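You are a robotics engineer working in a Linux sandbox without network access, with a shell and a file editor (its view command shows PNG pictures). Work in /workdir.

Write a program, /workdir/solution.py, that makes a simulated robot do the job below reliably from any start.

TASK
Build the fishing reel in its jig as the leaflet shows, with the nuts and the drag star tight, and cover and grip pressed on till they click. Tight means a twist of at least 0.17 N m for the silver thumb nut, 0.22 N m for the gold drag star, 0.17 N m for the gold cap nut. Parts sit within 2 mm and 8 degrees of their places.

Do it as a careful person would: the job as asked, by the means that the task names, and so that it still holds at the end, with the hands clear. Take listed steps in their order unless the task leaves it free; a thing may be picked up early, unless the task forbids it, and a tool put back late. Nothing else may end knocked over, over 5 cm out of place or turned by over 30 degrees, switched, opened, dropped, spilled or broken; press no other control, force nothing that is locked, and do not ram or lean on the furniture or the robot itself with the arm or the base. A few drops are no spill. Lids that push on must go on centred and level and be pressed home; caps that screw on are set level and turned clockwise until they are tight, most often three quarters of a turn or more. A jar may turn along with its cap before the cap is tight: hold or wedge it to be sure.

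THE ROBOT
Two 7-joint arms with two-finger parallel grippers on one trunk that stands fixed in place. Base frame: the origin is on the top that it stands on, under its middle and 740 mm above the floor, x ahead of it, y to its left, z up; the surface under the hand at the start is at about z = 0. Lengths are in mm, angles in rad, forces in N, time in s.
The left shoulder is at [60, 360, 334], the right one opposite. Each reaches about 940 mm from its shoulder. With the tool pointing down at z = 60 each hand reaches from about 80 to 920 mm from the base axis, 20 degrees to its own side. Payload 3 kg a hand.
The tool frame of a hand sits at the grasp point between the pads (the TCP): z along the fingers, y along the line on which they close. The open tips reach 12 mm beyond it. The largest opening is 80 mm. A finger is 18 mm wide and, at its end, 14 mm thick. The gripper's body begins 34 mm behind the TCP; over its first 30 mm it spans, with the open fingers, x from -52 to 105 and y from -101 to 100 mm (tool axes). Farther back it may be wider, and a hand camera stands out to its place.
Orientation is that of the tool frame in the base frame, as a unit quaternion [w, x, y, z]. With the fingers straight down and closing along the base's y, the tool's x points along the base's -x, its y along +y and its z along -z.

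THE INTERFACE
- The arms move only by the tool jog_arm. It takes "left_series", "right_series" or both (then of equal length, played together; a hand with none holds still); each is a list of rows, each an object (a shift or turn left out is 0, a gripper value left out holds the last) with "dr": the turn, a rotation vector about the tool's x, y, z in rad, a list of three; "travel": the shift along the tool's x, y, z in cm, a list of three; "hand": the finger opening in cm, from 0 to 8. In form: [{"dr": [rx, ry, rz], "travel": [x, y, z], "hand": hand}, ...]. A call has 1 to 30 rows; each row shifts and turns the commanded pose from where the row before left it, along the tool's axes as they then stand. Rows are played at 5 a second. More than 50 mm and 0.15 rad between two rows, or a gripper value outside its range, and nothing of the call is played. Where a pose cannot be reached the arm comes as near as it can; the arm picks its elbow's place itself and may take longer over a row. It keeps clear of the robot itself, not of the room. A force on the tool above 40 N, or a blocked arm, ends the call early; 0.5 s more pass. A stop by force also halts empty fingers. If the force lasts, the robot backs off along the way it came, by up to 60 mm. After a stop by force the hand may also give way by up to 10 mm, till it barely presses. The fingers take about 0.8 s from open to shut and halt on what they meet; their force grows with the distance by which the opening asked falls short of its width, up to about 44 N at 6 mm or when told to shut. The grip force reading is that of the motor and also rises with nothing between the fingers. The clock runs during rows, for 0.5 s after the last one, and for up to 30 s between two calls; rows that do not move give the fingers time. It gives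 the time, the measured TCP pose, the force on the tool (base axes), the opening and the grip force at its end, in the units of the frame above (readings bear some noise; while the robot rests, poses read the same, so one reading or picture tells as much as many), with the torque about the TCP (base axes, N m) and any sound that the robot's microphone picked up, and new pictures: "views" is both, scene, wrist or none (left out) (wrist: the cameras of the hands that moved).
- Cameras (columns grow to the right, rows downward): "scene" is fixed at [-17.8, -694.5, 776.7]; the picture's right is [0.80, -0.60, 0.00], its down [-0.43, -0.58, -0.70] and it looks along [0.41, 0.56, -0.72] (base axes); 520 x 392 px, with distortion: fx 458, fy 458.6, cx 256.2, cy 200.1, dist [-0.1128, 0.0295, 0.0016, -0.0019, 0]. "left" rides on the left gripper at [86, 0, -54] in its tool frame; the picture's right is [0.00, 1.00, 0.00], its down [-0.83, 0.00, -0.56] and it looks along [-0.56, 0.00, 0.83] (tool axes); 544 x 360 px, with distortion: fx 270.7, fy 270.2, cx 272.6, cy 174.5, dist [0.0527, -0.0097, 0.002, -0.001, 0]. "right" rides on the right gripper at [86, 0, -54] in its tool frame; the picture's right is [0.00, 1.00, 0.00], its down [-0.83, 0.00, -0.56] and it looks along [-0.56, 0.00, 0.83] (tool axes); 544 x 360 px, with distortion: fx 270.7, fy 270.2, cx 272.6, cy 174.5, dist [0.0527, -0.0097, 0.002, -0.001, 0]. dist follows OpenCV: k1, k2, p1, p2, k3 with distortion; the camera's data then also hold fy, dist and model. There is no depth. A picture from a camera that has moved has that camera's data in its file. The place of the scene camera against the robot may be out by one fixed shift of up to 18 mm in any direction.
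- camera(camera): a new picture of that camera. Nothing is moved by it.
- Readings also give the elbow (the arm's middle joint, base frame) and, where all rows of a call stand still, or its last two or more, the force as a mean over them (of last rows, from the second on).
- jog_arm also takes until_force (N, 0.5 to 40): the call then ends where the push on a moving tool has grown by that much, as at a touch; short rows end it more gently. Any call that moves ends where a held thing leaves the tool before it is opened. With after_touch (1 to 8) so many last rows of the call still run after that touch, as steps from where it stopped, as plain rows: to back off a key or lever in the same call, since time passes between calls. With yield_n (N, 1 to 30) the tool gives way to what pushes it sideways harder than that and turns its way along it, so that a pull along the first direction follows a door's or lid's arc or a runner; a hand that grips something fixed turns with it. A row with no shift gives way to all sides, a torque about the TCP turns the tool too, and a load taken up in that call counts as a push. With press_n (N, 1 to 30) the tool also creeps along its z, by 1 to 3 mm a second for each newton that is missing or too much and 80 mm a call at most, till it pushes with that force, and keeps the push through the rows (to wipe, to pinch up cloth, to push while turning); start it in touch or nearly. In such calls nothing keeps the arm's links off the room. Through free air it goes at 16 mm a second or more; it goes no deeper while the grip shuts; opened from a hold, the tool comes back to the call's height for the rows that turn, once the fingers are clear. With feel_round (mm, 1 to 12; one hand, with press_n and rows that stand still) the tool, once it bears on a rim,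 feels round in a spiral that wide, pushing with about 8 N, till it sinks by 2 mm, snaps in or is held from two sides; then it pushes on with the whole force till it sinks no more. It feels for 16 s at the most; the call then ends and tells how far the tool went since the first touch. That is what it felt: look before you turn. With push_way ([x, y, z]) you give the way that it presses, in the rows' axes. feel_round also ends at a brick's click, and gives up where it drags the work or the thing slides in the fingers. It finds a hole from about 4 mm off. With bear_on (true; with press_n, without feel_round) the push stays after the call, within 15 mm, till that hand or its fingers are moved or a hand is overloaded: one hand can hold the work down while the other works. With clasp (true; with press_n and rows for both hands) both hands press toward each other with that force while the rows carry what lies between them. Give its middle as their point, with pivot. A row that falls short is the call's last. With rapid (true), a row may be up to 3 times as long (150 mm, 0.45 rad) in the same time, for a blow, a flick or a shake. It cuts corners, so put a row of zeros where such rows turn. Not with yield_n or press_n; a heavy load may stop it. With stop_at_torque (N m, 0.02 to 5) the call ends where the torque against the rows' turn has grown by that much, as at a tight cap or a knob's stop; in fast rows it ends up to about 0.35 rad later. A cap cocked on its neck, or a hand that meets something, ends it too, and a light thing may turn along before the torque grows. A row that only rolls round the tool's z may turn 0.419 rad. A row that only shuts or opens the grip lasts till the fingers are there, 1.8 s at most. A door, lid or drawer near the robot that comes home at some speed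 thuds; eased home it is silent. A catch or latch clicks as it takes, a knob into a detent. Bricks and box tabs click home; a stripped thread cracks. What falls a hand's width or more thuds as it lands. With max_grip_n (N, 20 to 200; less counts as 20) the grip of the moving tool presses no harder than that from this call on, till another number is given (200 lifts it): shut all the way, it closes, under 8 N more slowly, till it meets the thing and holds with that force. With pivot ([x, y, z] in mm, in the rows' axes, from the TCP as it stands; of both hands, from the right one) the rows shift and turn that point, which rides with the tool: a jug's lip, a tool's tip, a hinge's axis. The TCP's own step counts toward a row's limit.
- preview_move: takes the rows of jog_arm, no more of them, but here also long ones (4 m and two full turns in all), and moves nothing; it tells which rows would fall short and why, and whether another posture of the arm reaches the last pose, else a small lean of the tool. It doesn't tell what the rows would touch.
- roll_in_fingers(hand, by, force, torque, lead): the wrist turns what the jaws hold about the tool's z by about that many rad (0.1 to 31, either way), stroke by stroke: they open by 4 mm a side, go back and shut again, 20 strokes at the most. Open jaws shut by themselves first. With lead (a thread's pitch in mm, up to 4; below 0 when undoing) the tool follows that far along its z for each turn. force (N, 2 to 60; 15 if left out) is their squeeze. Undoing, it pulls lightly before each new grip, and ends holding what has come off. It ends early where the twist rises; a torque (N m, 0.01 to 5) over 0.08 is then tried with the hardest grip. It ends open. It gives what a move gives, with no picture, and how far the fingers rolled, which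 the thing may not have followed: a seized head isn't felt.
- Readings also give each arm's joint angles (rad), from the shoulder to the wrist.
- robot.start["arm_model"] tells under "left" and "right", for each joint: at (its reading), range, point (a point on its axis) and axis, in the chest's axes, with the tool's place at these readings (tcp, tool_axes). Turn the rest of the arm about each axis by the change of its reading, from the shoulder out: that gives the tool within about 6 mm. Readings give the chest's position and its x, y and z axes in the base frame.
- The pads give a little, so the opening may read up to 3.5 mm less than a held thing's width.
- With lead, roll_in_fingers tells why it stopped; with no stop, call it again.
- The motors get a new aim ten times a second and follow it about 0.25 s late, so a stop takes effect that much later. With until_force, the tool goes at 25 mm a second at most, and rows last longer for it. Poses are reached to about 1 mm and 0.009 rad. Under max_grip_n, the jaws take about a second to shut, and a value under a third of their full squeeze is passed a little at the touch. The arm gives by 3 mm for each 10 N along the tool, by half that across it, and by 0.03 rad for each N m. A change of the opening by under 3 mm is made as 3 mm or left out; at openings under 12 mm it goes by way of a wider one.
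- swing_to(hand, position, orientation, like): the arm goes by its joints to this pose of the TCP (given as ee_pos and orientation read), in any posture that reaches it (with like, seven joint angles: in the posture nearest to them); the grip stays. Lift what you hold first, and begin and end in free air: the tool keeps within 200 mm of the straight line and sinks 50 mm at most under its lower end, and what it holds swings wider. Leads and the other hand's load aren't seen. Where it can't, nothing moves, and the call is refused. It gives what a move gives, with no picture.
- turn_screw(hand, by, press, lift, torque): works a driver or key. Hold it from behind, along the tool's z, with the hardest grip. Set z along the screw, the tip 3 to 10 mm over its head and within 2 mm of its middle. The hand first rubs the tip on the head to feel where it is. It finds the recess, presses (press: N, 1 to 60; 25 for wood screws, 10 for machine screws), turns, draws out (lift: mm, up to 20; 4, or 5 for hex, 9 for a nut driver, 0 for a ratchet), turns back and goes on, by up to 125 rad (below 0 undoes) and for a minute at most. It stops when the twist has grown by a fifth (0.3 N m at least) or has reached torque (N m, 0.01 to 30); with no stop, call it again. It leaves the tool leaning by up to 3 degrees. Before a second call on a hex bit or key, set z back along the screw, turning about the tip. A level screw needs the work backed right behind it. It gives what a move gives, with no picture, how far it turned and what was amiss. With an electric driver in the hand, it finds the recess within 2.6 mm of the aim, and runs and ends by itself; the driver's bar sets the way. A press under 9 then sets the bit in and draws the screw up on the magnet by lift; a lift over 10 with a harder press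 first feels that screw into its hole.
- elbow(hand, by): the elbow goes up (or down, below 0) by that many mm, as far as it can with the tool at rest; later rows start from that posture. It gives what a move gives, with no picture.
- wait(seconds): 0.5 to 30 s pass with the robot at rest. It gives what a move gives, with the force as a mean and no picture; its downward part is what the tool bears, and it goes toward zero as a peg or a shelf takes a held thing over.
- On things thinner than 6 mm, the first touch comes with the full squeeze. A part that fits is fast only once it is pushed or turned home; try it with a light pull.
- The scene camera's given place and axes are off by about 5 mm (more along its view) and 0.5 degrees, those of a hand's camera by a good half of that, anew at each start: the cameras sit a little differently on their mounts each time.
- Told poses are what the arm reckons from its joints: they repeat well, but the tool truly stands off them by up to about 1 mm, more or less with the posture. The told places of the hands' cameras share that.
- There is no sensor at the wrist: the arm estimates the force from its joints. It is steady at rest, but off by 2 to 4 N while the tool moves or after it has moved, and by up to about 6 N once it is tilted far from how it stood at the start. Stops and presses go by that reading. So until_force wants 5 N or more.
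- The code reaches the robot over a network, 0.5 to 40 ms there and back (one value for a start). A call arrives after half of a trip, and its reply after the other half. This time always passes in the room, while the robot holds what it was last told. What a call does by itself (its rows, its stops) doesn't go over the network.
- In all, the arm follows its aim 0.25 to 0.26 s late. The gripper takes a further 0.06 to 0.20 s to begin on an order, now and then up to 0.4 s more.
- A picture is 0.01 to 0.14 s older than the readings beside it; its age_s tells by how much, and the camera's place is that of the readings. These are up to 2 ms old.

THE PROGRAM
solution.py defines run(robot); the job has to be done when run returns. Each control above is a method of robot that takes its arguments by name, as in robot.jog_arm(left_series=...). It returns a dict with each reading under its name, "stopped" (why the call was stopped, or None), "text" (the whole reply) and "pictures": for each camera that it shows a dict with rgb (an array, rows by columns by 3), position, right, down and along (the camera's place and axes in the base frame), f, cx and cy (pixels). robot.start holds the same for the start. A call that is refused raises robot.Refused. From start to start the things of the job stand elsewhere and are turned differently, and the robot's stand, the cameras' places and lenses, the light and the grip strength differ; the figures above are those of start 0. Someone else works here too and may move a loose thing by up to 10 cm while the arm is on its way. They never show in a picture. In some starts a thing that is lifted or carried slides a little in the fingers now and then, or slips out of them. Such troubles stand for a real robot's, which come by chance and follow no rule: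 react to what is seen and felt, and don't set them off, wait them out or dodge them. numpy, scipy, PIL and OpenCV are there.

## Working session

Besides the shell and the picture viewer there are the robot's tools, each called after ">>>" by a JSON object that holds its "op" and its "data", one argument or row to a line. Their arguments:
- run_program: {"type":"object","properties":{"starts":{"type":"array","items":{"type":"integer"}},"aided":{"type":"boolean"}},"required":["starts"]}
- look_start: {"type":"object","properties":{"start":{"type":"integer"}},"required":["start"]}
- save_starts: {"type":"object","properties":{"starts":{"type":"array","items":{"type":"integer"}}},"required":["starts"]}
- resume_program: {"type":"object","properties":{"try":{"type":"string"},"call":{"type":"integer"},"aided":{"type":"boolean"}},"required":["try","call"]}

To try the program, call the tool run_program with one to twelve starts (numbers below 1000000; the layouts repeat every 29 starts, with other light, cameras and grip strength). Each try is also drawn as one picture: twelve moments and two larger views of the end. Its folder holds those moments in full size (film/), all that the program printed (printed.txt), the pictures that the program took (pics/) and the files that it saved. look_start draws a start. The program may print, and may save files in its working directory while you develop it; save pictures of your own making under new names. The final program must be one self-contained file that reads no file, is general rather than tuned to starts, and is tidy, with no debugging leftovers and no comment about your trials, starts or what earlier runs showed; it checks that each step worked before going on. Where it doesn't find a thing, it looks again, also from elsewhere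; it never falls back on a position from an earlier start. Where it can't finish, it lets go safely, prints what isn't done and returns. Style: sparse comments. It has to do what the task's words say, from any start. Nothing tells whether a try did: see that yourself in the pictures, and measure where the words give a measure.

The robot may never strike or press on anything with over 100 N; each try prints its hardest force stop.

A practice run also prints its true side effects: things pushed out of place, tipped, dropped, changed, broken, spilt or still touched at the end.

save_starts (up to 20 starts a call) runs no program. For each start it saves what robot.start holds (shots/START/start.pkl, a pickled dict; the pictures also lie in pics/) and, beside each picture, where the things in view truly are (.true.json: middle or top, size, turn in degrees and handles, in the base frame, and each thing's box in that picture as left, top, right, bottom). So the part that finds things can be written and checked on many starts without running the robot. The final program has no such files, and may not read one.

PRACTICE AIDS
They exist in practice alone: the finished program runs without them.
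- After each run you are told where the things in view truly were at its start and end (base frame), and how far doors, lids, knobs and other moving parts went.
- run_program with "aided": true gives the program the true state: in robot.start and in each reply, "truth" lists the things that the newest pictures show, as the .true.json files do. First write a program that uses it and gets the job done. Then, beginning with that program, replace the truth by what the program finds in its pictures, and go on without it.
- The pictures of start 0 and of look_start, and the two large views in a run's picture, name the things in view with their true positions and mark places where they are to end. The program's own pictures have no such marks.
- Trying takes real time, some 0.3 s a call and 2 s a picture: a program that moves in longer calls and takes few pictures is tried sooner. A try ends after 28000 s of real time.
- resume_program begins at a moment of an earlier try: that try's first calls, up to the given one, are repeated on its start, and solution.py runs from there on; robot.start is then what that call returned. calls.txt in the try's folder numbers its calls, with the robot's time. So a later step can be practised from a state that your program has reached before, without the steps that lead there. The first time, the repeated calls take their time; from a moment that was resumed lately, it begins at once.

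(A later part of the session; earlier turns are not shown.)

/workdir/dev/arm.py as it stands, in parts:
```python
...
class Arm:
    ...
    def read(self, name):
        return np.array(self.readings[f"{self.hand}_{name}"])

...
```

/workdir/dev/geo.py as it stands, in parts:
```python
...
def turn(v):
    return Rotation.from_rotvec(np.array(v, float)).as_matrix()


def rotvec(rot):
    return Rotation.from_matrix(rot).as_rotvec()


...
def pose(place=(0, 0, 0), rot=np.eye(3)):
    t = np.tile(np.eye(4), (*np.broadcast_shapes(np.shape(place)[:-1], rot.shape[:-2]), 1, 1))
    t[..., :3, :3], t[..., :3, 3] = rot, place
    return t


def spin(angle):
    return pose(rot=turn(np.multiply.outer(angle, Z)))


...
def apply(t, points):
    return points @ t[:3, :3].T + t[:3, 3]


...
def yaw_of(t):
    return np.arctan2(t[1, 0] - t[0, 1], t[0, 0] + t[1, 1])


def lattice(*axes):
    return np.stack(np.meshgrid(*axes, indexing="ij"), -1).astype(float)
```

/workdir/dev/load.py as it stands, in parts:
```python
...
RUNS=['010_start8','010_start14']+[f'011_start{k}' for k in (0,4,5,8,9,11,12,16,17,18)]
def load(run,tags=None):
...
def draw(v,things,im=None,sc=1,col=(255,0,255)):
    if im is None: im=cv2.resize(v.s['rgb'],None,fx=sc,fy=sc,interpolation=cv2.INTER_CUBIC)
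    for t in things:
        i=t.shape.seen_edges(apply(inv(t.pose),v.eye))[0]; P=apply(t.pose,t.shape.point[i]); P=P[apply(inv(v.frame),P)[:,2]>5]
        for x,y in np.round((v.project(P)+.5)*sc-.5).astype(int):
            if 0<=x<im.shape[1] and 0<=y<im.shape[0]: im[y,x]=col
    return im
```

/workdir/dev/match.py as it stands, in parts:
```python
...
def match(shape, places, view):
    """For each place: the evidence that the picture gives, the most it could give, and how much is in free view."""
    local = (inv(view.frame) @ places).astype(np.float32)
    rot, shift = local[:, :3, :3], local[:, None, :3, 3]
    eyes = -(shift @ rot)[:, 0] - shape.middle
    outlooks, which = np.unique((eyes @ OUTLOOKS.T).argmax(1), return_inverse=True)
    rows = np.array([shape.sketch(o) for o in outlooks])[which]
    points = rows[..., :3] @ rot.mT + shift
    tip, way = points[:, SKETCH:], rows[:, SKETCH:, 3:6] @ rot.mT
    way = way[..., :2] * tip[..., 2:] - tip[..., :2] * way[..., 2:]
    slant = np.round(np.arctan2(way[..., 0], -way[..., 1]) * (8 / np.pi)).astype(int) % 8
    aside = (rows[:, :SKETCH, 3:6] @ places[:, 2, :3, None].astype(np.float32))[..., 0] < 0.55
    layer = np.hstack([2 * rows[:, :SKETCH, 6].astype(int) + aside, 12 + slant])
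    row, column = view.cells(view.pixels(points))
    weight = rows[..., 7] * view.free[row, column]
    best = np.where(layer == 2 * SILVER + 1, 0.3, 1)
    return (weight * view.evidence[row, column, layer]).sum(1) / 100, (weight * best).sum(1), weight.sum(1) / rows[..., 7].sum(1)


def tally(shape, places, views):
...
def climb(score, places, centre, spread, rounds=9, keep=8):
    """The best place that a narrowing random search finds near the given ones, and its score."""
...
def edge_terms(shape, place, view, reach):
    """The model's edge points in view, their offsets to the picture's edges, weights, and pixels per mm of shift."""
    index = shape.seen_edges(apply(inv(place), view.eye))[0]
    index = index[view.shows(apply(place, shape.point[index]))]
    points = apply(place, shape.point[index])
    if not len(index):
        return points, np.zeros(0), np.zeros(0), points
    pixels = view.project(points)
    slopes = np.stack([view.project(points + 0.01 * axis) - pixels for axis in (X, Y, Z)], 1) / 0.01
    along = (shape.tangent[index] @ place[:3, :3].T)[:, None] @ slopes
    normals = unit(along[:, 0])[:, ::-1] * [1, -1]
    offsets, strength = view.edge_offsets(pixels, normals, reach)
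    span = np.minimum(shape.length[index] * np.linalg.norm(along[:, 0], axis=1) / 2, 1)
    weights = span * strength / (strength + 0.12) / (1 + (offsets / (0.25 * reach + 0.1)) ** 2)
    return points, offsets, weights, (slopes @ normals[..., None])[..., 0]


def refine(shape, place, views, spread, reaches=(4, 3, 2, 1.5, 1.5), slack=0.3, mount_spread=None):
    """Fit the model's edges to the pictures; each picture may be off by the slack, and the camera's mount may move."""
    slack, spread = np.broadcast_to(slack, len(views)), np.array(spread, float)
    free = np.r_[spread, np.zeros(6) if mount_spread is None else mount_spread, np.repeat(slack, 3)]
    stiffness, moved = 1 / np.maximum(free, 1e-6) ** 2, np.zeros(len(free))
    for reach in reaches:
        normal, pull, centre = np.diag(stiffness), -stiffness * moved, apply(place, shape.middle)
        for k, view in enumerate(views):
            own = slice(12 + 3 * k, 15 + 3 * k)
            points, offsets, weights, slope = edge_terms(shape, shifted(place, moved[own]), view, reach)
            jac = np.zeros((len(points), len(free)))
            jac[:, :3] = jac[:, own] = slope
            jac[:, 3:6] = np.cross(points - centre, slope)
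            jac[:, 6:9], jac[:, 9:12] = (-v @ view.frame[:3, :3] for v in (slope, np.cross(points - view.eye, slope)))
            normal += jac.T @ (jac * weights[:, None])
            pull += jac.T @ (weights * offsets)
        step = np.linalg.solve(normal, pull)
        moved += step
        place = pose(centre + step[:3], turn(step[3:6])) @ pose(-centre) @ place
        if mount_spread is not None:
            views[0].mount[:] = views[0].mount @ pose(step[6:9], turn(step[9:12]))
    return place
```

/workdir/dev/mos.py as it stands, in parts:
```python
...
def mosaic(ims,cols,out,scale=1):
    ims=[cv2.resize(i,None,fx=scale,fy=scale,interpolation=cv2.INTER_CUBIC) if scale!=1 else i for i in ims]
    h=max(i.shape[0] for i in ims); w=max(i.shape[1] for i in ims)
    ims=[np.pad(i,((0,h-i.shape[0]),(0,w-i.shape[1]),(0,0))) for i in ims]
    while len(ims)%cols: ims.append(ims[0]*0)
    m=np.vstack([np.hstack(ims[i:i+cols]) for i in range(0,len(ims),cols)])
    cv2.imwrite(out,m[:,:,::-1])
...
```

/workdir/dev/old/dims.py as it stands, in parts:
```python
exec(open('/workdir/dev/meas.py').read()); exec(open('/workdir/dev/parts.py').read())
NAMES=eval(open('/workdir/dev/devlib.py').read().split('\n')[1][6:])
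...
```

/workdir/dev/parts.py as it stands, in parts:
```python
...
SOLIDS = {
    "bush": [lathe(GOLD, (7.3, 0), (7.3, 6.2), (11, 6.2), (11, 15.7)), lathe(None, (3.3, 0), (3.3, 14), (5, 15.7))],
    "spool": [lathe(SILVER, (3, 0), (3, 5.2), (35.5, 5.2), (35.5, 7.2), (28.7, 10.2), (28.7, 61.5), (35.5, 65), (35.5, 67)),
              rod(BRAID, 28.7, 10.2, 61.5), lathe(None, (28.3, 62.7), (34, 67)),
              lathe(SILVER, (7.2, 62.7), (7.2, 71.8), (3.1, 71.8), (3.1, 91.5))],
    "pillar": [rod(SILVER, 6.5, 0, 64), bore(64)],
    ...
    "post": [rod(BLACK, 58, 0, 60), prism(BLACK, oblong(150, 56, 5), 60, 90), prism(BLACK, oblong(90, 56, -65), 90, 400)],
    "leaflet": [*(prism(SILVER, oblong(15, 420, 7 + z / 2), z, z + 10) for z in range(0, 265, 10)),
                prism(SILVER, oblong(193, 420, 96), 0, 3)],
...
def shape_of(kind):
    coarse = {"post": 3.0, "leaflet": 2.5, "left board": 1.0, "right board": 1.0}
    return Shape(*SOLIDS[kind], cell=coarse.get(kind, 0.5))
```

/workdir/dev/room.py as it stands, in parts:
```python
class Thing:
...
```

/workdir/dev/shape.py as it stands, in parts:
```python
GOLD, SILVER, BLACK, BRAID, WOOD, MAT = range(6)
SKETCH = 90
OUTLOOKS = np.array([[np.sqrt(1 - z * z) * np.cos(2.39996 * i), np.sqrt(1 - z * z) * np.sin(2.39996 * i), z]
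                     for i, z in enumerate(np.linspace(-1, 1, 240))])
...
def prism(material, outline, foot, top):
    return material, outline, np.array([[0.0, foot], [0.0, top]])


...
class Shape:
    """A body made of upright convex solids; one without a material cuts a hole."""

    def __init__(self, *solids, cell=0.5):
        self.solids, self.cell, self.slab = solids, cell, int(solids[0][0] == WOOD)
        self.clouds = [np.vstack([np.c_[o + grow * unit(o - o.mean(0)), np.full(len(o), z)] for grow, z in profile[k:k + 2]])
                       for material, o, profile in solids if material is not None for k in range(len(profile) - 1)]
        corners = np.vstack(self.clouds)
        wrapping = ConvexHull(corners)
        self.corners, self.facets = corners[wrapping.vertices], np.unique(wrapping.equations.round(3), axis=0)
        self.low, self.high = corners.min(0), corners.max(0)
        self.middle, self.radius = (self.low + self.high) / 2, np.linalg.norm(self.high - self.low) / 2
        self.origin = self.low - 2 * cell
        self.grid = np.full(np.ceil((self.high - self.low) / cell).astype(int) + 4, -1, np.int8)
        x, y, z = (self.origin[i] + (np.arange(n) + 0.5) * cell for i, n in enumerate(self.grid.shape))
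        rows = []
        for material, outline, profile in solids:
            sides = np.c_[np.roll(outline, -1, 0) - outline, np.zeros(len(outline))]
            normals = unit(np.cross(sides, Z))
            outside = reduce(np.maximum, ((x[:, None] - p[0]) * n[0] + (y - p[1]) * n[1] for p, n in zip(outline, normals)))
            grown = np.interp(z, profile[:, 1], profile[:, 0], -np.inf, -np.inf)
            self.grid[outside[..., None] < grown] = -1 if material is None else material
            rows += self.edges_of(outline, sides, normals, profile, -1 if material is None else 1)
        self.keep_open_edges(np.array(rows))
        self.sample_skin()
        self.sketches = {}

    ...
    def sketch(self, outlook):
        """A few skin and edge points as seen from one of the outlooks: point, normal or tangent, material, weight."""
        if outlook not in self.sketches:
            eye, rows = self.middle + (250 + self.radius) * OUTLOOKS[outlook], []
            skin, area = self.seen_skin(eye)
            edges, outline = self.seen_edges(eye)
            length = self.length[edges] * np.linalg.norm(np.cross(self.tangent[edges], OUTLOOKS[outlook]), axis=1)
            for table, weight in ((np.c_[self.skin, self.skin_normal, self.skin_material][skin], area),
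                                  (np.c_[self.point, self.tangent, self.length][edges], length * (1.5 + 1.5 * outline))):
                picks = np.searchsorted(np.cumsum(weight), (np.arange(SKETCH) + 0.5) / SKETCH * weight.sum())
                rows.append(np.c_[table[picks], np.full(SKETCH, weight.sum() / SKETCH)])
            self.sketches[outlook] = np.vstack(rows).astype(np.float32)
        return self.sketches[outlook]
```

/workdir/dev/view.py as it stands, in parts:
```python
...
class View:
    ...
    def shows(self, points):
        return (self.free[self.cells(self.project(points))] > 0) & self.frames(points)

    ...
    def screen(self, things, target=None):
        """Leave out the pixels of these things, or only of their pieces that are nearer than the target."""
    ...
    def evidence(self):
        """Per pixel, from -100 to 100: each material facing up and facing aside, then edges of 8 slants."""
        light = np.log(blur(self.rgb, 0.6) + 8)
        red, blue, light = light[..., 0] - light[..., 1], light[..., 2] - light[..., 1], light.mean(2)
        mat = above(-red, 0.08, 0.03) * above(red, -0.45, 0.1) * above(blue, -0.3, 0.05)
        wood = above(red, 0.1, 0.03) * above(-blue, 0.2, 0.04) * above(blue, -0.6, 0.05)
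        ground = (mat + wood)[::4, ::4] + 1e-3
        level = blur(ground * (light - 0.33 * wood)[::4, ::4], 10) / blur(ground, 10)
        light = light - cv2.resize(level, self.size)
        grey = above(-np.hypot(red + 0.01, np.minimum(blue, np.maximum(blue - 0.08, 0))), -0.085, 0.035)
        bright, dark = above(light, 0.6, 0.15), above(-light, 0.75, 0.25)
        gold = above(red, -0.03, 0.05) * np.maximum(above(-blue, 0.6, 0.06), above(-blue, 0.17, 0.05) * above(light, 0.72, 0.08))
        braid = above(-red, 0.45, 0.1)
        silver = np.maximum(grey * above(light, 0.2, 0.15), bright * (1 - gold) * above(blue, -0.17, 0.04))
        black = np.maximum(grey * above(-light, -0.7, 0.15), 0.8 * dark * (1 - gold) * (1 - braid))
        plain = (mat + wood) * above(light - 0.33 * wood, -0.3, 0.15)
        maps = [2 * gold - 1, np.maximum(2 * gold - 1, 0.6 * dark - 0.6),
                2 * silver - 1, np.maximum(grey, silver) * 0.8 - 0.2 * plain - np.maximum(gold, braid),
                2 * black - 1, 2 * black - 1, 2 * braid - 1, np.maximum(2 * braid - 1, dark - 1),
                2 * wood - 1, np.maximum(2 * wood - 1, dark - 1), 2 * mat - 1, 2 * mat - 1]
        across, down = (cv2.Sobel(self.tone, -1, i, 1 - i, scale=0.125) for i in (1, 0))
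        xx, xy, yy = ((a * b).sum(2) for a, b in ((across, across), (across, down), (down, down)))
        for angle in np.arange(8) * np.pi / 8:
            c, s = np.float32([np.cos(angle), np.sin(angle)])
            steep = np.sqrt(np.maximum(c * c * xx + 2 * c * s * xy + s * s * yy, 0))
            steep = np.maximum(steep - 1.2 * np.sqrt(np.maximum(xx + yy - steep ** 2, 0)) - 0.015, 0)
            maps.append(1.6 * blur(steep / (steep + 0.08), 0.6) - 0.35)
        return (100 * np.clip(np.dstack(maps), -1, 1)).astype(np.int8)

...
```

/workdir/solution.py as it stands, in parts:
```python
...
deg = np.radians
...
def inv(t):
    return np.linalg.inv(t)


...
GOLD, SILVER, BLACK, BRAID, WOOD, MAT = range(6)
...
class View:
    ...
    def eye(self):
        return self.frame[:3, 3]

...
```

View /tmp/m.png

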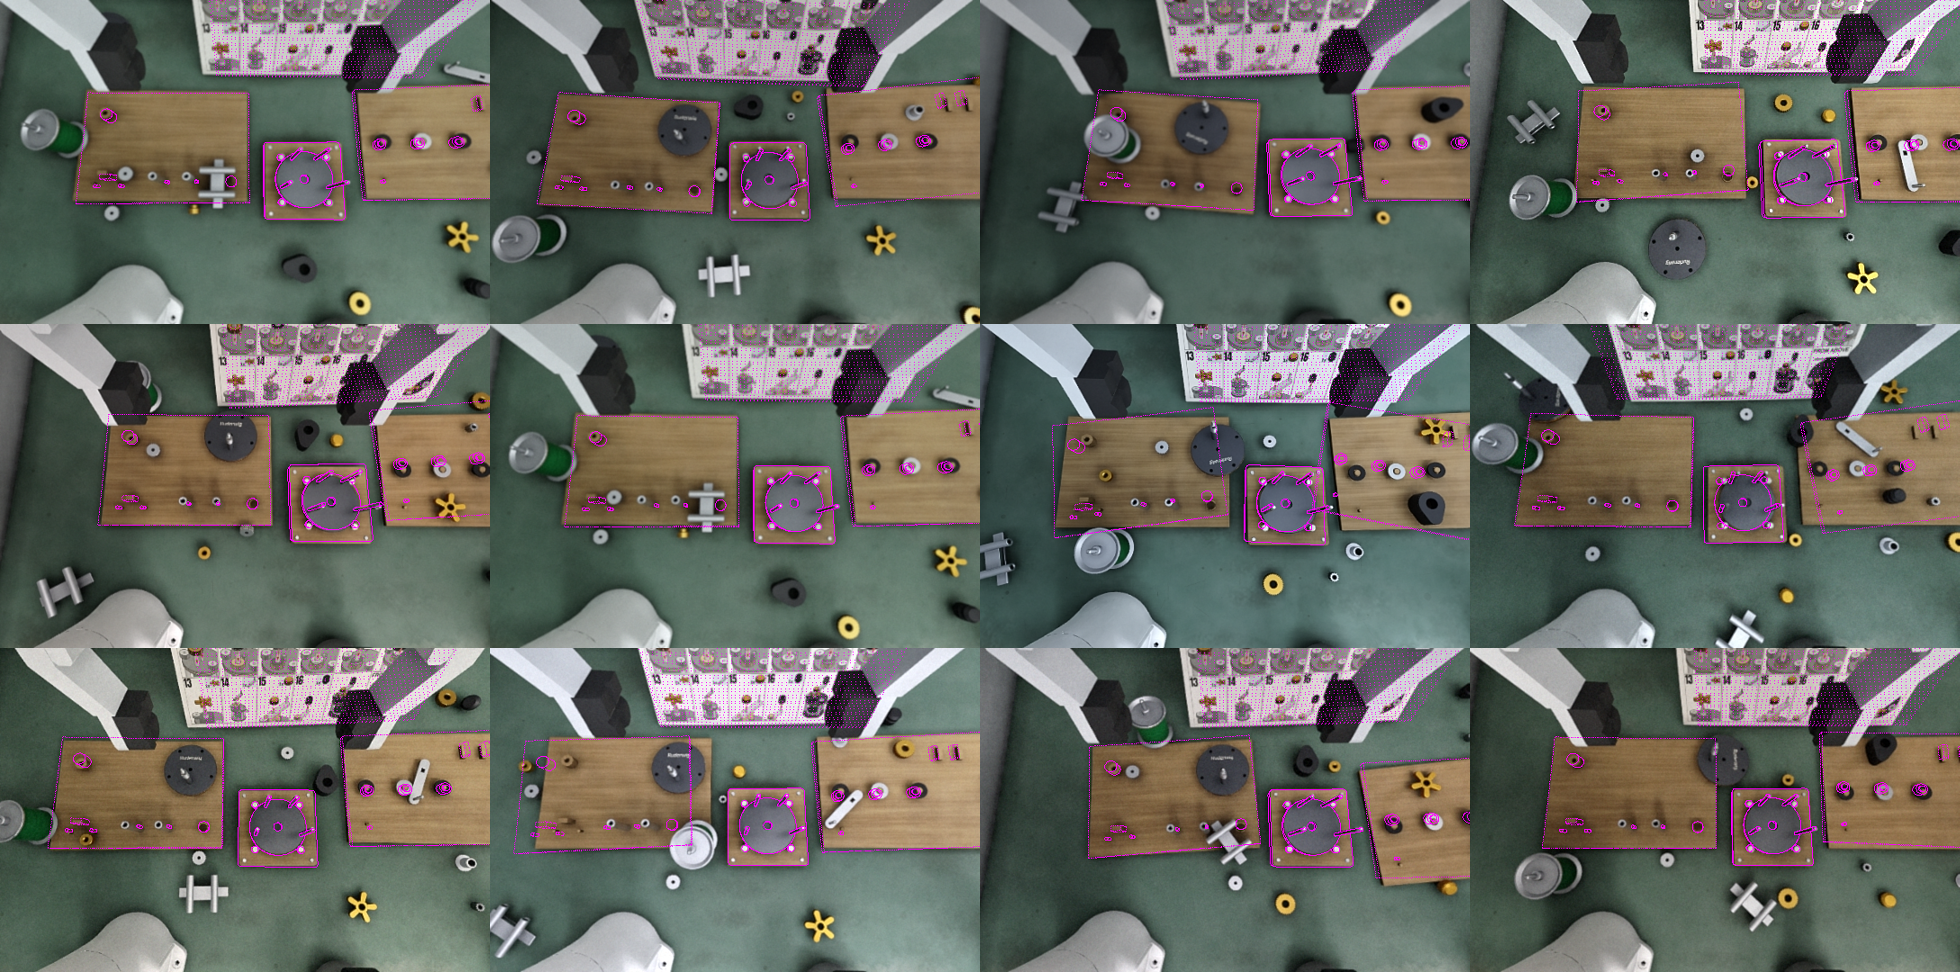

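```bash
cd /workdir/dev; python3 - <<'E'
import json,glob,collections,pickle
c=collections.Counter(); ex={}
for f in glob.glob('/workdir/shots/*/pics/*.true.json'):
    for t in json.load(open(f))['things']: c[t['name']]+=1; ex[t['name']]=t
for r in glob.glob('/workdir/runs/011*/shots.pkl'):
    for s in pickle.load(open(r,'rb')):
        for t in s['truth'] or []: c[t['name']]+=1; ex[t['name']]=t
for k in c: print(k,c[k],ex[k]['size'])
s=open('shape.py').read()
s=s.replace("SKETCH = 90\n","")
s=s.replace("def __init__(self, *solids, cell=0.5):","def __init__(self, *solids, cell=0.5, detail=90):")
s=s.replace("self.solids, self.cell, self.slab = solids, cell, int(solids[0][0] == WOOD)","self.cell, self.detail, self.slab = cell, detail, int(solids[0][0] == WOOD)")
s=s.replace("SKETCH","self.detail")
open('shape.py','w').write(s)
s=open('match.py').read()
s=s.replace("SKETCH","n").replace("    local = (inv(view.frame) @ places).astype(np.float32)\n","    local, n = (inv(view.frame) @ places).astype(np.float32), shape.detail\n")
open('match.py','w').write(s)
s=open('parts.py').read()
s=s.replace("return Shape(*SOLIDS[kind], cell=coarse.get(kind, 0.5))",'return Shape(*SOLIDS[kind], cell=coarse.get(kind, 0.5), detail=500 if kind in ("jig", *coarse) else 90)')
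open('parts.py','w').write(s)
E
cat > /tmp/t14.py <<'E'
exec(open('/workdir/dev/load.py').read())
V,M=load('011_start18',['survey']); c=pickle.load(open('/workdir/runs/011_start18/cal.pkl','rb'))
P=apply(c['lf'],np.array([[0,210,0],[0,-210,0],[130,210,260],[130,-210,260.],[100,210,0],[100,-210,0]]))
for v in V: print(v.n,v.eye.round(),v.shows(P)*1)
mosaic([v.s['rgb'] for v in V if v.shows(P).sum()>0][:12],4,'/tmp/m.png',.9)
E
python3 /tmp/t14.py
```

```text
green braid spool 738 [71.0, 71.0, 92.0]
reel foot 621 [92.0, 26.0, 64.0]
frame pillar 1476 [13.0, 13.0, 64.0]
reel head plate 741 [104.0, 104.0, 75.0]
brass main gear 659 [34.0, 34.0, 10.0]
black drag washer 1476 [30.0, 30.0, 3.0]
steel drag washer 738 [30.0, 30.0, 3.0]
flanged drag sleeve 741 [30.0, 30.0, 17.0]
crank arm 741 [18.0, 95.0, 30.0]
silver thumb nut 1416 [25.0, 25.0, 14.0]
black gear cover 741 [43.0, 58.0, 25.0]
gold drag star 315 [50.0, 52.0, 12.0]
gold cap nut 82 [25.0, 25.0, 14.0]
brass spool bush 659 [22.0, 22.0, 16.0]
steel pinion 672 [14.0, 14.0, 12.0]
parts board 3 [320.0, 220.0, 22.0]
leaflet 3 [420.0, 193.0, 265.0]
black crank grip 16 [28.0, 28.0, 32.0]
2 [ 278. -119.  310.] [0 0 0 0 0 0]
3 [ 277. -374.  310.] [0 1 0 0 0 0]
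4 [ 278. -459.  310.] [0 0 0 0 0 0]
5 [ 375. -454.  309.] [0 0 0 0 0 0]
6 [ 204. -538.  309.] [0 0 0 0 0 0]
7 [ 359. -299.  310.] [0 1 0 0 0 0]
8 [ 429. -301.  288.] [0 1 0 0 0 1]
9 [ 448. -141.  310.] [0 1 0 0 0 1]
10 [360. 385. 309.] [0 0 0 0 0 0]
11 [364. 311. 309.] [1 0 0 0 0 0]
12 [376. 317. 309.] [0 0 0 0 1 0]
13 [290. 146. 309.] [1 0 0 0 0 0]
14 [290. -24. 309.] [0 0 0 0 0 0]
15 [279. -29. 309.] [0 0 0 0 0 0]
16 [103. -40. 309.] [0 0 0 0 0 0]
17 [104.  45. 309.] [0 0 0 0 0 0]
18 [375. 439. 287.] [0 0 0 0 0 0]
19 [289. 440. 287.] [0 0 0 0 0 0]
20 [194. 373. 310.] [0 0 0 0 0 0]
21 [457. 473. 287.] [0 0 0 0 0 0]
22 [194. 567. 308.] [0 0 0 0 0 0]
23 [576. 385. 287.] [1 0 0 0 1 0]
```

View /tmp/m.png

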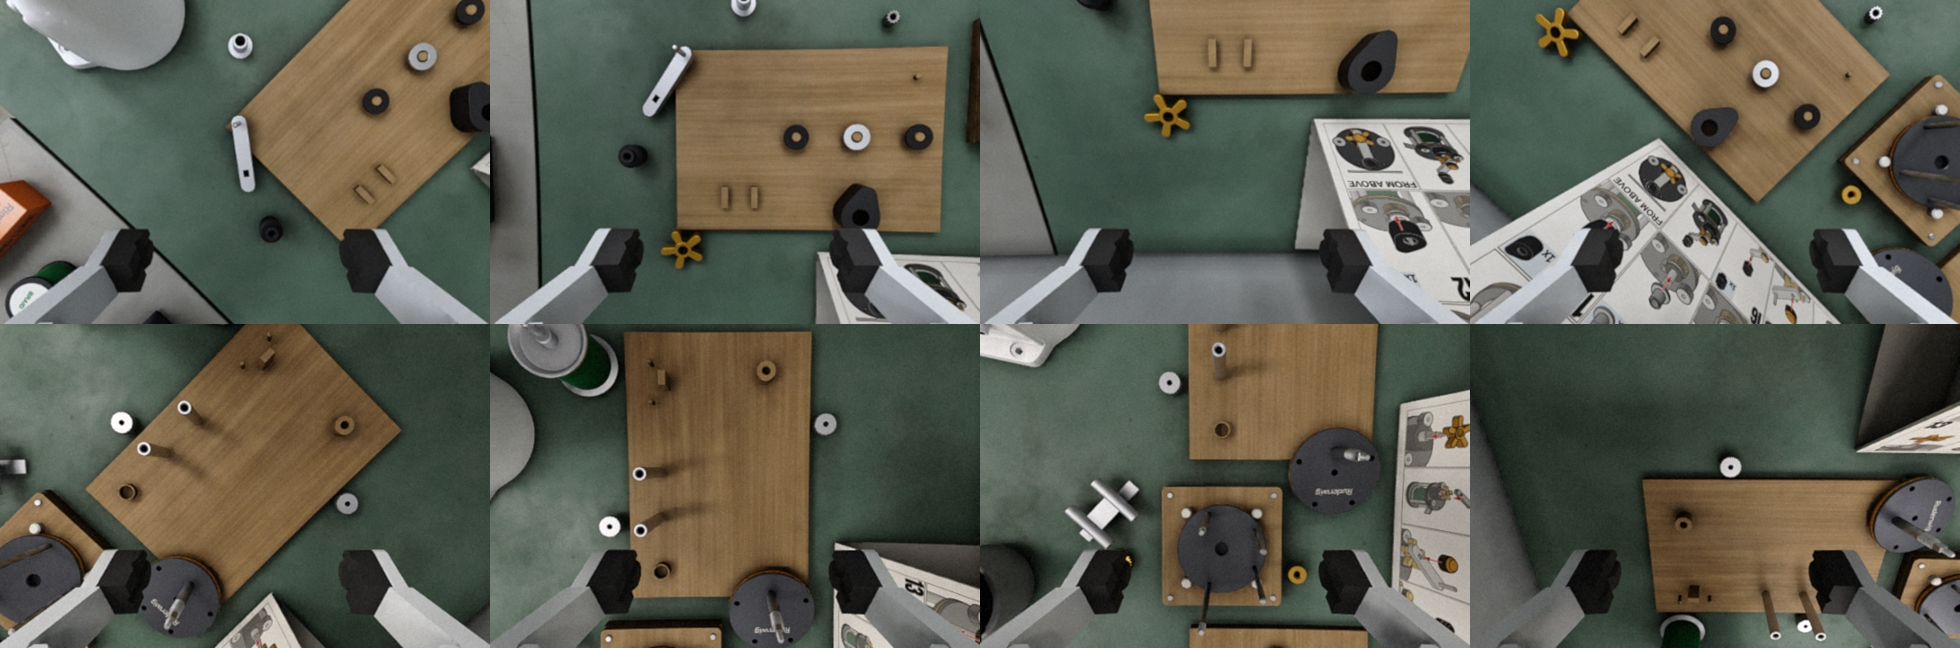

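```bash
cd /workdir/dev; python3 - <<'E'
s=open('parts.py').read()
i=s.index('    "leaflet"'); j=s.index('}\n\n\n@cache')
s=s[:i]+'    "leaflet": [prism(SILVER, np.array([[0.0, 0], [193, 0], [134, 265]]), -210, 210)],\n'+s[j:]
open('parts.py','w').write(s)
E
cat > find.py <<'E'
FLAT = np.array([1, 1, 0, 0, 0, 0.01])


def total(shape, places, views):
    return tally(shape, places, views)[0]


def find_fixture(kind, xs, ys, yaws, views, stance=np.eye(4)):
    shape, grid = shape_of(kind), lattice(xs, ys, deg(yaws)).reshape(-1, 3)
    places = pose(grid * [1, 1, 0]) @ spin(grid[:, 2]) @ stance
    place, _ = climb(lambda p: total(shape, p, views), places, np.zeros(3), 10 * FLAT, 14)
    return Thing(kind, refine(shape, place, views, 5 * FLAT, slack=1.5))


def quality(thing, views):
    """How well the pictures bear the thing out, and in how many of them it shows."""
    evidence, most, shown = tally(thing.shape, thing.pose[None], views)[:, 0]
    return evidence / max(most, 1), shown


def sharpness(shape, place, views):
    """How closely the model's edges lie on those of the pictures."""
    terms = [edge_terms(shape, place, view, 1.5) for view in views]
    return np.r_[tuple(t[2] for t in terms)].sum() / max(sum(t[4].sum() for t in terms), 1)


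def calibrate(jig, views):
    """Fit the jig and the place of one hand's camera to each other."""
    mount, fits = views[0].mount, []

    def for_mounts(mounts):
        return sum(match(jig.shape, view.frame @ inv(view.told @ mounts) @ place, view)[0] for view in views)

    for quarter in range(4):
        place, mount[:] = jig.pose @ spin(quarter * np.pi / 2), np.eye(4)
        for size in (1, 0.5):
            place = climb(lambda p: total(jig.shape, p, views), place[None], np.zeros(3), 3 * size * FLAT, 6)[0]
            mount[:] = climb(for_mounts, mount[None].copy(), np.zeros(3), size * np.array([2, 2, 3, 0.004, 0.004, 0.004]), 6)[0]
        place = refine(jig.shape, place, views, 3 * FLAT, (4, 3, 3, 2, 2, 1.5, 1.5, 1.5), 0.3, (3, 3, 5, 0.01, 0.01, 0.01))
        fits.append((sharpness(jig.shape, place, views), place, mount.copy()))
    print([round(f[0],2) for f in fits],end=' ')
    fit, jig.pose, mount[:] = max(fits, key=lambda f: f[0])
    return fit
E
python3 - <<'E'
s=open('/workdir/dev/match.py').read()
s=s.replace("return points, np.zeros(0), np.zeros(0), points","return points, np.zeros(0), np.zeros(0), points, np.zeros(0)")
s=s.replace("return points, offsets, weights, (slopes @ normals[..., None])[..., 0]","return points, offsets, weights, (slopes @ normals[..., None])[..., 0], span")
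s=s.replace("points, offsets, weights, slope = edge_terms","points, offsets, weights, slope, _ = edge_terms")
open('/workdir/dev/match.py','w').write(s)
E
cat > /tmp/t13.py <<'E'
exec(open('/workdir/dev/load.py').read())
np.set_printoptions(suppress=True,legacy='1.25')
ims=[]; O=[0,0]
for run in RUNS:
    t0=time.time(); V,M=load(run,['high','jig','survey']); H=[v for v in V if v.tag=='high']; SV=[v for v in V if v.tag=='survey']
    jig=find_fixture('jig',range(150,480,12),range(-250,350,12),(0,30,60),H); x,y=jig.pose[:2,3]
    print(run,jig.pose[:2,3].round(1),np.degrees(yaw_of(jig.pose)).round(1),np.round(quality(jig,H),2),end=' ')
    B=[find_fixture(k,range(150,560,15),y+s*np.arange(150,450,15),(-10,0,10),H) for k,s in (('left board',1),('right board',-1))]
    for v in H: v.screen([jig])
    lf=find_fixture('leaflet',range(380,620,15),y+np.arange(-200,200,15),(-8,0,8),H,pose(rot=turn(X*np.pi/2)))
    for t in B+[lf]: print((t.pose[:2,3]-[x,y]).round(0),np.degrees(yaw_of(t.pose)).round(1),np.round(quality(t,H)[0],2),end=' ')
    print(round(time.time()-t0,1))
    ims.append(draw(H[0],[jig,lf]+B)[::-1,::-1])
    for h in M:
        J=[v for v in V if v.tag=='jig' and v.hand==h]; calibrate(jig,J)
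        print('   ',h,jig.pose[:2,3].round(2),np.degrees(yaw_of(jig.pose)).round(2),M[h][:3,3].round(1),np.degrees(rotvec(M[h][:3,:3])).round(2),round(time.time()-t0,1))
    for t in B+[lf]:
        old=t.pose; t.pose=refine(t.shape,t.pose,SV,5*FLAT,(6,4,3,2,1.5),.5); print((t.pose-old)[:2,3].round(1),round(sharpness(t.shape,t.pose,SV),2),end=' ')
    print()
    pickle.dump(dict(M=M,jig=jig.pose,B=[b.pose for b in B],lf=lf.pose),open(f'/workdir/runs/{run}/cal.pkl','wb'))
mosaic(ims,4,'/tmp/m.png',.9)
E
python3 /tmp/t13.py
```

```text
010_start8 [282.5  49.2] 0.0 [0.75 2.  ] [ 70. 264.] -0.3 0.79 [  78. -272.] 0.9 0.85 [213.   1.] -7.2 1.87 5.6
[0.38, 0.3, 0.3, 0.3]     left [285.14  49.8 ] 0.13 [-0.7  0.8  4.1] [-0.06  0.11 -0.52] 10.8
[0.45, 0.36, 0.36, 0.35]     right [285.02  49.91] -0.01 [-0.1  1.2 -6.4] [-0.12 -0.12  0.26] 16.1
[2.9 1.4] 0.29 [ 3.1 -0.4] 0.34 [-0.1 -1.1] 0.12 
010_start14 [281.8  98.1] -0.1 [0.71 2.  ] [ 55. 260.] -2.5 0.63 [  73. -281.] -0.1 0.83 [207.  16.] -1.9 1.95 3.9
[0.41, 0.32, 0.32, 0.32]     left [284.84 100.18] -0.15 [-1.1 -0.5 -0.2] [-0.04  0.26 -0.  ] 9.1
[0.39, 0.31, 0.3, 0.31]     right [284.48 100.05] 0.08 [-0.9  5.  -5.7] [-0.11  0.37 -0.1 ] 14.3
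[2.3 0.9] 0.32 [3.2 1.7] 0.26 [3.8 2.1] 0.26 
011_start0 [286.6   1.6] -0.3 [0.79 2.  ] [ 54. 253.] -5.0 0.55 [  69. -265.] -0.0 0.78 [215.  66.] -2.7 1.97 3.7
[0.37, 0.3, 0.29, 0.3]     left [284.73   0.22] 0.15 [-0.4  1.5  0.6] [ 0.45 -0.07 -0.19] 9.0
[0.41, 0.31, 0.31, 0.32]     right [285.18   0.87] -0.24 [-0.  -0.3  1.7] [0.14 0.01 0.03] 15.0
[-1.7 -0.7] 0.28 [ 0.3 -0.8] 0.25 [-0.1 -0.7] 0.09 
011_start4 [284.9  -4.3] -0.2 [0.65 2.  ] [ 72. 263.] 1.6 0.91 [  69. -263.] -0.2 0.77 [218.  -2.] -0.8 1.9 3.7
[0.45, 0.38, 0.37, 0.36]     left [284.82   0.15] -0.18 [ 5.1 -1.8  3.3] [ 0.07 -0.   -0.05] 9.3
[0.44, 0.35, 0.36, 0.36]     right [284.94  -0.23] 0.03 [ 0.7  2.8 -4.6] [ 0.18  0.16 -0.16] 14.9
[-1.6  2.5] 0.18 [0.8 1.6] 0.3 [0.5 2.5] 0.26 
011_start5 [283.5  -1.1] 0.2 [0.74 2.  ] [ 69. 265.] 0.0 0.73 [  70. -265.] 0.2 0.8 [198.  15.] -2.0 1.75 3.8
[0.44, 0.35, 0.35, 0.35]     left [285.16  -0.09] 0.09 [-0.4  2.9 -2.2] [-0.03  0.05 -0.12] 9.2
[0.44, 0.35, 0.35, 0.35]     right [284.68   0.01] 0.03 [0.7 0.6 0. ] [0.21 0.17 0.22] 14.6
[2.3 1. ] 0.36 [1.2 1.4] 0.34 [ 0.9 -0.8] 0.11 
011_start8 [282.9  49.6] -0.0 [0.75 2.  ] [ 69. 264.] -0.3 0.79 [  78. -273.] 0.8 0.85 [214.   1.] -7.0 1.89 4.1
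[0.38, 0.31, 0.3, 0.31]     left [285.16  49.82] 0.1 [-0.7  1.   4.1] [-0.01  0.09 -0.51] 9.6
[0.45, 0.35, 0.35, 0.35]     right [285.09  49.9 ] 0.01 [-0.1  1.1 -6.4] [-0.14 -0.14  0.25] 14.5
[2.8 1.1] 0.29 [ 2.6 -0.1] 0.33 [ 0.1 -0.8] 0.1 
011_start9 [281.6  49.1] 0.3 [0.59 2.  ] [ 68. 266.] 0.1 0.68 [  72. -254.] 1.8 0.69 [215. -18.] -0.9 2.05 3.9
[0.47, 0.38, 0.38, 0.38]     left [284.82  50.33] 0.07 [2.2 1.6 4.4] [-0.42  0.14  0.18] 8.9
[0.43, 0.35, 0.34, 0.35]     right [285.04  49.88] 0.09 [-2.   0.5  1.4] [ 0.1  -0.    0.15] 13.9
[3.4 0.3] 0.2 [-0.5 -1.7] 0.32 [2.4 1. ] 0.24 
011_start11 [281.2 105.6] -0.0 [0.63 2.  ] [ 69. 258.] 0.0 0.87 [  70. -269.] 0.2 0.76 [220.  30.] 0.9 2.03 3.8
[0.43, 0.35, 0.34, 0.34]     left [284.68 100.09] 0.28 [ 1.3  0.8 -1.4] [-0.17  0.1  -0.16] 8.9
[0.43, 0.34, 0.33, 0.34]     right [284.82  99.98] -0.1 [0.4 4.6 7.8] [ 0.35 -0.46  0.03] 14.1
[3.3 1.7] 0.23 [ 2.9 -0.8] 0.23 [ 0.9 -0.6] 0.23 
011_start12 [282.9  98.9] 0.2 [0.77 2.  ] [ 69. 264.] 0.1 0.61 [  78. -299.] -1.2 0.79 [216. -32.] 1.2 2.0 3.6
[0.42, 0.34, 0.34, 0.34]     left [285.34  99.91] -0.01 [ 2.2  1.  -7.5] [-0.11 -0.25  0.28] 8.6
[0.37, 0.31, 0.3, 0.31]     right [285.01 100.3 ] -0.01 [0.4 2.6 2.9] [-0.01  0.32 -0.01] 13.6
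[3.  2.1] 0.31 [2.2 2. ] 0.24 [3.7 1.8] 0.29 
011_start16 [284.2 100.1] 0.2 [0.76 2.  ] [ 72. 256.] 11.5 0.46 [  70. -263.] 0.4 0.78 [212.   4.] 0.4 1.93 3.7
[0.4, 0.31, 0.31, 0.32]     left [284.8  100.01] 0.04 [-2.9  0.   2.5] [ 0.19  0.11 -0.02] 8.9
[0.42, 0.35, 0.34, 0.36]     right [284.89  99.71] 0.04 [ 0.3  0.5 -5. ] [ 0.08 -0.03  0.34] 13.8
[ 0.  -0.2] 0.09 [-0.1 -2. ] 0.29 [ 0.7 -2. ] 0.32 
011_start17 [282.8  -2. ] -0.1 [0.77 2.  ] [ 62. 258.] 3.1 0.58 [  18. -274.] 5.9 0.79 [215.  20.] 1.5 2.0 3.7
[0.44, 0.36, 0.36, 0.36]     left [285.06   0.18] -0.02 [-0.5 -0.2 -3. ] [-0.08  0.33 -0.12] 9.0
[0.44, 0.36, 0.36, 0.36]     right [285.08  -0.23] 0.03 [2.1 2.3 0.7] [-0.21  0.04 -0.15] 14.1
[1.8 2.7] 0.35 [3.2 2. ] 0.34 [2.9 2.4] 0.28 
011_start18 [284.   51.1] 0.1 [0.76 2.  ] [ 69. 265.] 0.0 0.86 [  70. -264.] 0.1 0.85 [212. -38.] -0.7 1.91 3.7
[0.42, 0.35, 0.35, 0.35]     left [285.21  49.95] 0.21 [ 0.1  1.8 -0.9] [-0.02 -0.07 -0.14] 9.0
[0.4, 0.32, 0.32, 0.32]     right [284.95  50.26] 0.19 [ 0.6  0.8 -1.3] [ 0.06 -0.23 -0.09] 14.1
[ 2.4 -0. ] 0.3 [ 1.1 -1.5] 0.3 [ 2.1 -0.7] 0.26 
```

View /tmp/m.png

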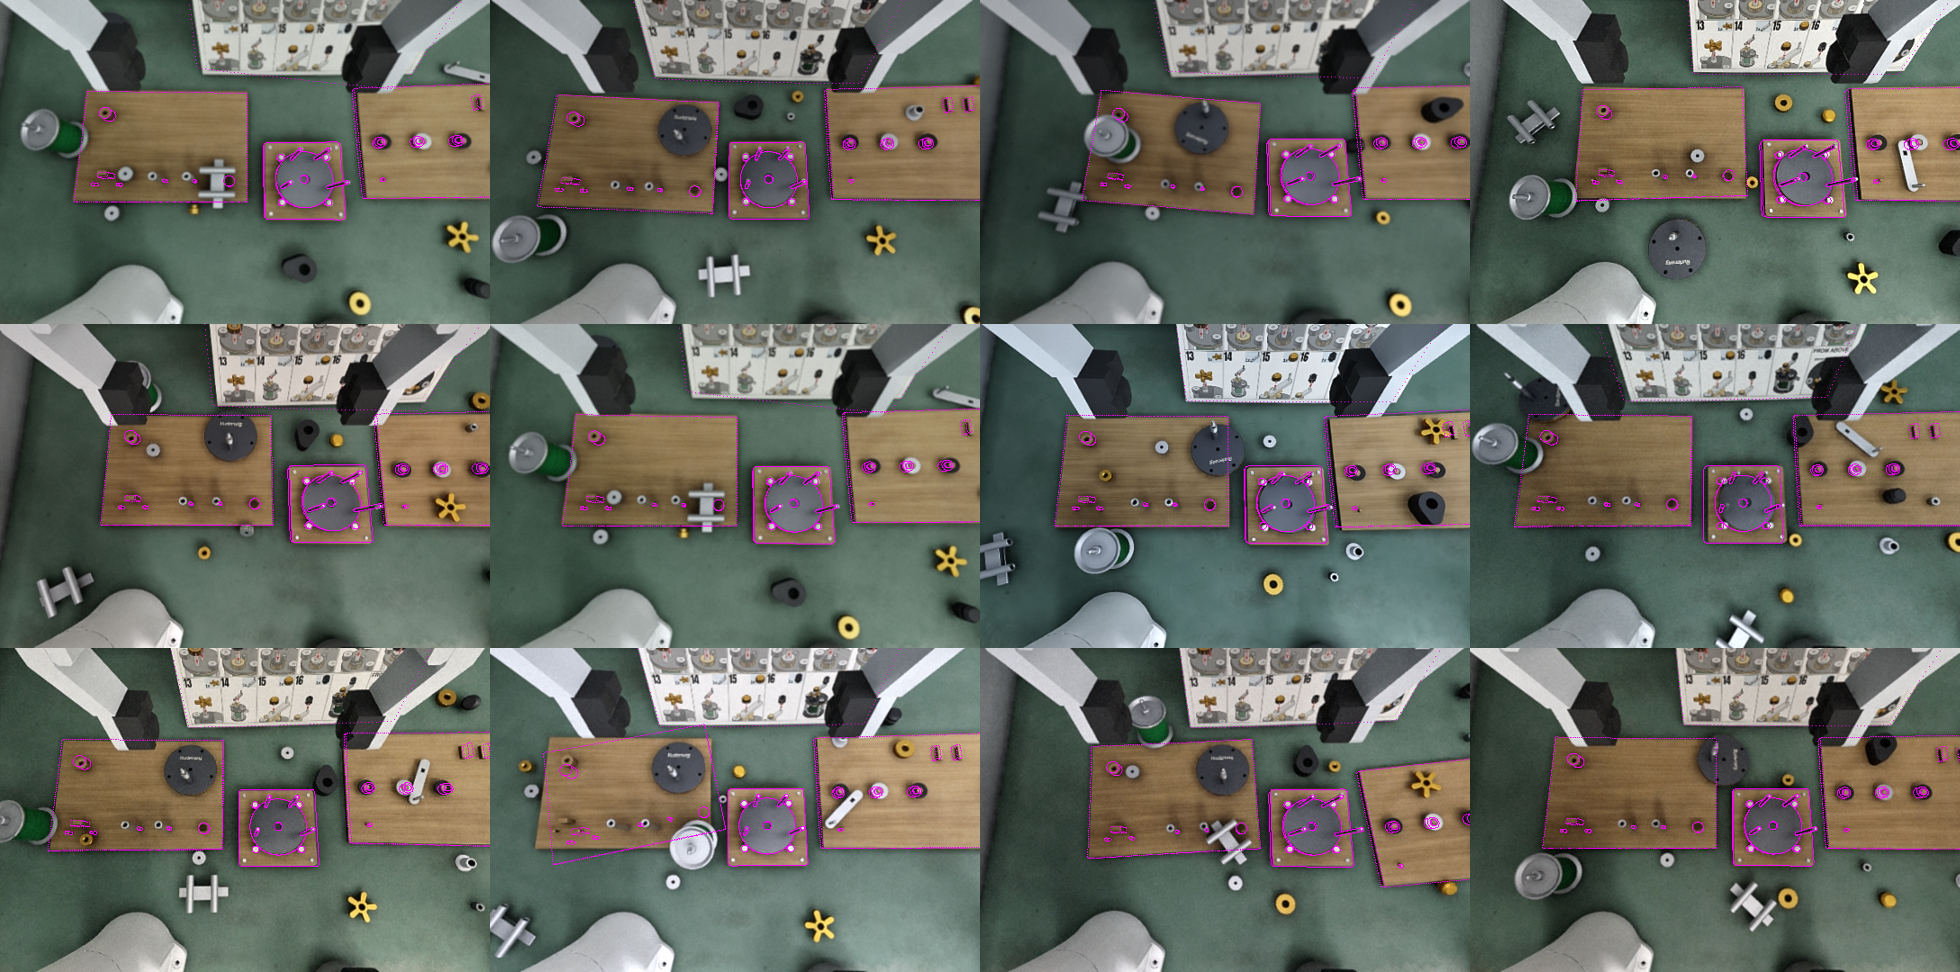

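```bash
cd /workdir/dev; python3 - <<'E'
s=open('view.py').read()
s=s.replace("2 * wood - 1, np.maximum(2 * wood - 1, dark - 1), 2 * mat - 1, 2 * mat - 1]","wood - mat, np.maximum(wood - mat, dark - 1), 1 - 2 * mat, 1 - 2 * (mat + wood)]")
open('view.py','w').write(s)
s=open('shape.py').read()
s=s.replace("WOOD, MAT = range(6)","WOOD, OTHER = range(6)")
open('shape.py','w').write(s)
s=open('parts.py').read()
s=s.replace('"leaflet": [prism(SILVER','"leaflet": [prism(OTHER')
open('parts.py','w').write(s)
E
cat > /tmp/t13.py <<'E'
exec(open('/workdir/dev/load.py').read())
np.set_printoptions(suppress=True,legacy='1.25')
ims=[]; O=[0,0]
for run in RUNS:
    t0=time.time(); V,M=load(run,['high','survey']); H=[v for v in V if v.tag=='high']; SV=[v for v in V if v.tag=='survey']
    c=pickle.load(open(f'/workdir/runs/{run}/cal.pkl','rb')); jig=Thing('jig',c['jig']); x,y=jig.pose[:2,3]
    for h in M: M[h][:]=c['M'][h]
    for v in V: v.screen([jig])
    for W in (H,V):
        B=[find_fixture(k,range(200,500,15),y+s*np.arange(200,400,15),(-10,0,10),W) for k,s in (('left board',1),('right board',-1))]
        lf=find_fixture('leaflet',range(380,620,15),y+np.arange(-200,200,15),(-8,0,8),W,pose(rot=turn(X*np.pi/2)))
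        for t in B+[lf]: print((t.pose[:2,3]-[x,y]).round(0),np.degrees(yaw_of(t.pose)).round(1),np.round(quality(t,W)[0],2),round(sharpness(t.shape,t.pose,W),2),end=' | ')
        print(round(time.time()-t0,1))
    ims.append(draw(H[0],[jig,lf]+B)[::-1,::-1])
    pickle.dump(dict(M=M,jig=jig.pose,B=[b.pose for b in B],lf=lf.pose),open(f'/workdir/runs/{run}/cal.pkl','wb'))
mosaic(ims,4,'/tmp/m.png',.9)
E
python3 /tmp/t13.py
```

```text
[ 69. 264.] 0.0 0.89 0.34 | [  78. -274.] 0.6 0.92 0.42 | [219.   2.] -4.3 0.9 0.17 | 3.6
[ 70. 265.] 0.1 0.89 0.29 | [  79. -273.] 0.6 0.92 0.34 | [218. -13.] -0.9 0.89 0.23 | 13.8
[ 54. 258.] -2.5 0.81 0.39 | [  73. -282.] -0.1 0.91 0.37 | [208.  16.] -1.8 0.93 0.47 | 2.3
[ 55. 258.] -2.5 0.84 0.32 | [  74. -282.] -0.1 0.91 0.31 | [208.  16.] -1.8 0.92 0.29 | 14.1
[ 53. 253.] -4.9 0.76 0.25 | [  69. -264.] -0.0 0.87 0.39 | [215.  55.] 1.6 0.91 0.32 | 2.0
[ 53. 253.] -4.8 0.72 0.27 | [  70. -265.] -0.1 0.86 0.25 | [214.  55.] 1.4 0.9 0.25 | 11.4
[ 70. 262.] 1.8 0.93 0.21 | [  69. -266.] -0.1 0.88 0.38 | [230. -32.] 11.1 0.9 0.17 | 2.0
[ 70. 265.] -0.2 0.94 0.34 | [  70. -265.] -0.0 0.9 0.32 | [218.  -3.] -0.2 0.91 0.32 | 11.4
[ 72. 261.] 3.1 0.81 0.16 | [  70. -265.] 0.1 0.89 0.45 | [205.  10.] 2.4 0.86 0.2 | 1.9
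[ 70. 265.] 0.0 0.84 0.36 | [  70. -265.] 0.0 0.89 0.35 | [207.   6.] -0.6 0.88 0.2 | 10.2
[ 69. 264.] 0.0 0.89 0.36 | [  78. -273.] 0.6 0.92 0.4 | [219.   2.] -4.4 0.9 0.17 | 2.1
[ 70. 265.] 0.1 0.89 0.29 | [  79. -273.] 0.5 0.92 0.34 | [220. -12.] -0.9 0.9 0.29 | 12.0
[ 68. 265.] -0.0 0.84 0.45 | [  67. -256.] 1.7 0.85 0.41 | [213. -17.] -1.2 0.92 0.54 | 2.0
[ 69. 265.] 0.0 0.86 0.35 | [  68. -256.] 1.6 0.86 0.33 | [210. -18.] -0.9 0.9 0.16 | 11.0
[ 68. 265.] 0.1 0.93 0.34 | [  69. -264.] 0.3 0.86 0.31 | [217.  33.] 0.9 0.89 0.48 | 2.2
[ 69. 265.] 0.2 0.9 0.27 | [  70. -265.] 0.0 0.86 0.29 | [217.  20.] 1.1 0.91 0.33 | 12.7
[ 69. 264.] -0.1 0.78 0.37 | [  77. -298.] -1.2 0.88 0.35 | [222. -25.] -3.6 0.9 0.18 | 2.2
[ 70. 265.] 0.0 0.83 0.35 | [  78. -298.] -1.2 0.89 0.29 | [218. -32.] 1.0 0.91 0.35 | 11.5
[ 68. 265.] -0.1 0.71 0.35 | [  68. -265.] 0.1 0.88 0.39 | [211.   3.] 0.3 0.92 0.47 | 2.1
[ 69. 265.] 0.0 0.82 0.3 | [  69. -265.] 0.1 0.89 0.29 | [212.   2.] 0.2 0.9 0.35 | 11.2
[ 61. 259.] 3.2 0.78 0.39 | [  19. -274.] 6.0 0.87 0.38 | [213.  22.] 1.4 0.89 0.25 | 2.0
[ 61. 259.] 3.2 0.79 0.36 | [  19. -274.] 6.0 0.88 0.39 | [216.  21.] 1.6 0.9 0.29 | 11.9
[ 68. 265.] 0.2 0.91 0.36 | [  70. -264.] 0.2 0.91 0.34 | [213. -38.] -0.5 0.91 0.54 | 2.1
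[ 70. 265.] 0.2 0.91 0.29 | [  70. -265.] 0.2 0.9 0.31 | [213. -37.] -0.5 0.88 0.28 | 12.3
```

```bash
cd /workdir/dev; python3 - <<'E'
s=open('shape.py').read()
s=s.replace("length * (1.5 + 1.5 * outline))","length * 3 * self.cell * (1 + outline))")
open('shape.py','w').write(s)
s=open('find.py').read()
s=s.replace("refine(shape, place, views, 5 * FLAT, slack=1.5))","refine(shape, place, views, 8 * FLAT, (8, 8, 6, 6, 4, 3, 2, 1.5), 0.7))")
s=s.replace("    print([round(f[0],2) for f in fits],end=' ')\n","")
open('find.py','w').write(s)
s=open('parts.py').read()
s=s.replace('"leaflet": 2.5','"leaflet": 4.0')
open('parts.py','w').write(s)
E
sed -i 's/^    ims.append.*/    ims+=[draw(v,[lf],col=(255,0,0)) for v in sorted(SV,key=lambda v:-v.shows(lf.points).sum())[:1]]/' /tmp/t13.py; python3 /tmp/t13.py | cut -d'|' -f3,4 | paste - -
```

```text
 [220. -14.] -0.2 0.92 0.55 | 3.8	 [221. -14.] -0.3 0.82 0.28 | 14.6
 [208.  16.] -1.8 0.92 0.52 | 2.6	 [208.  16.] -1.9 0.81 0.28 | 16.0
 [216.  55.] 1.7 0.92 0.34 | 2.2	 [216.  54.] 1.8 0.83 0.28 | 12.3
 [219.  -3.] -0.3 0.88 0.63 | 2.4	 [219.  -3.] -0.2 0.8 0.34 | 13.2
 [210.   4.] 0.7 0.91 0.61 | 2.3	 [210.   3.] 0.7 0.83 0.34 | 13.7
 [220. -13.] -0.3 0.91 0.54 | 2.4	 [221. -13.] -0.3 0.84 0.32 | 14.2
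 [213. -17.] -1.1 0.92 0.57 | 2.4	 [214. -18.] -1.2 0.84 0.28 | 13.5
 [217.  22.] 1.0 0.91 0.53 | 2.4	 [218.  20.] 1.0 0.86 0.36 | 15.2
 [218. -31.] 0.9 0.91 0.6 | 2.5	 [218. -32.] 1.0 0.82 0.34 | 13.4
 [211.   2.] 0.3 0.92 0.57 | 2.3	 [212.   2.] 0.3 0.82 0.35 | 13.5
 [216.  22.] 1.6 0.92 0.47 | 2.2	 [216.  21.] 1.6 0.82 0.33 | 12.7
 [213. -37.] -0.5 0.92 0.55 | 2.4	 [213. -37.] -0.7 0.8 0.32 | 14.1
```

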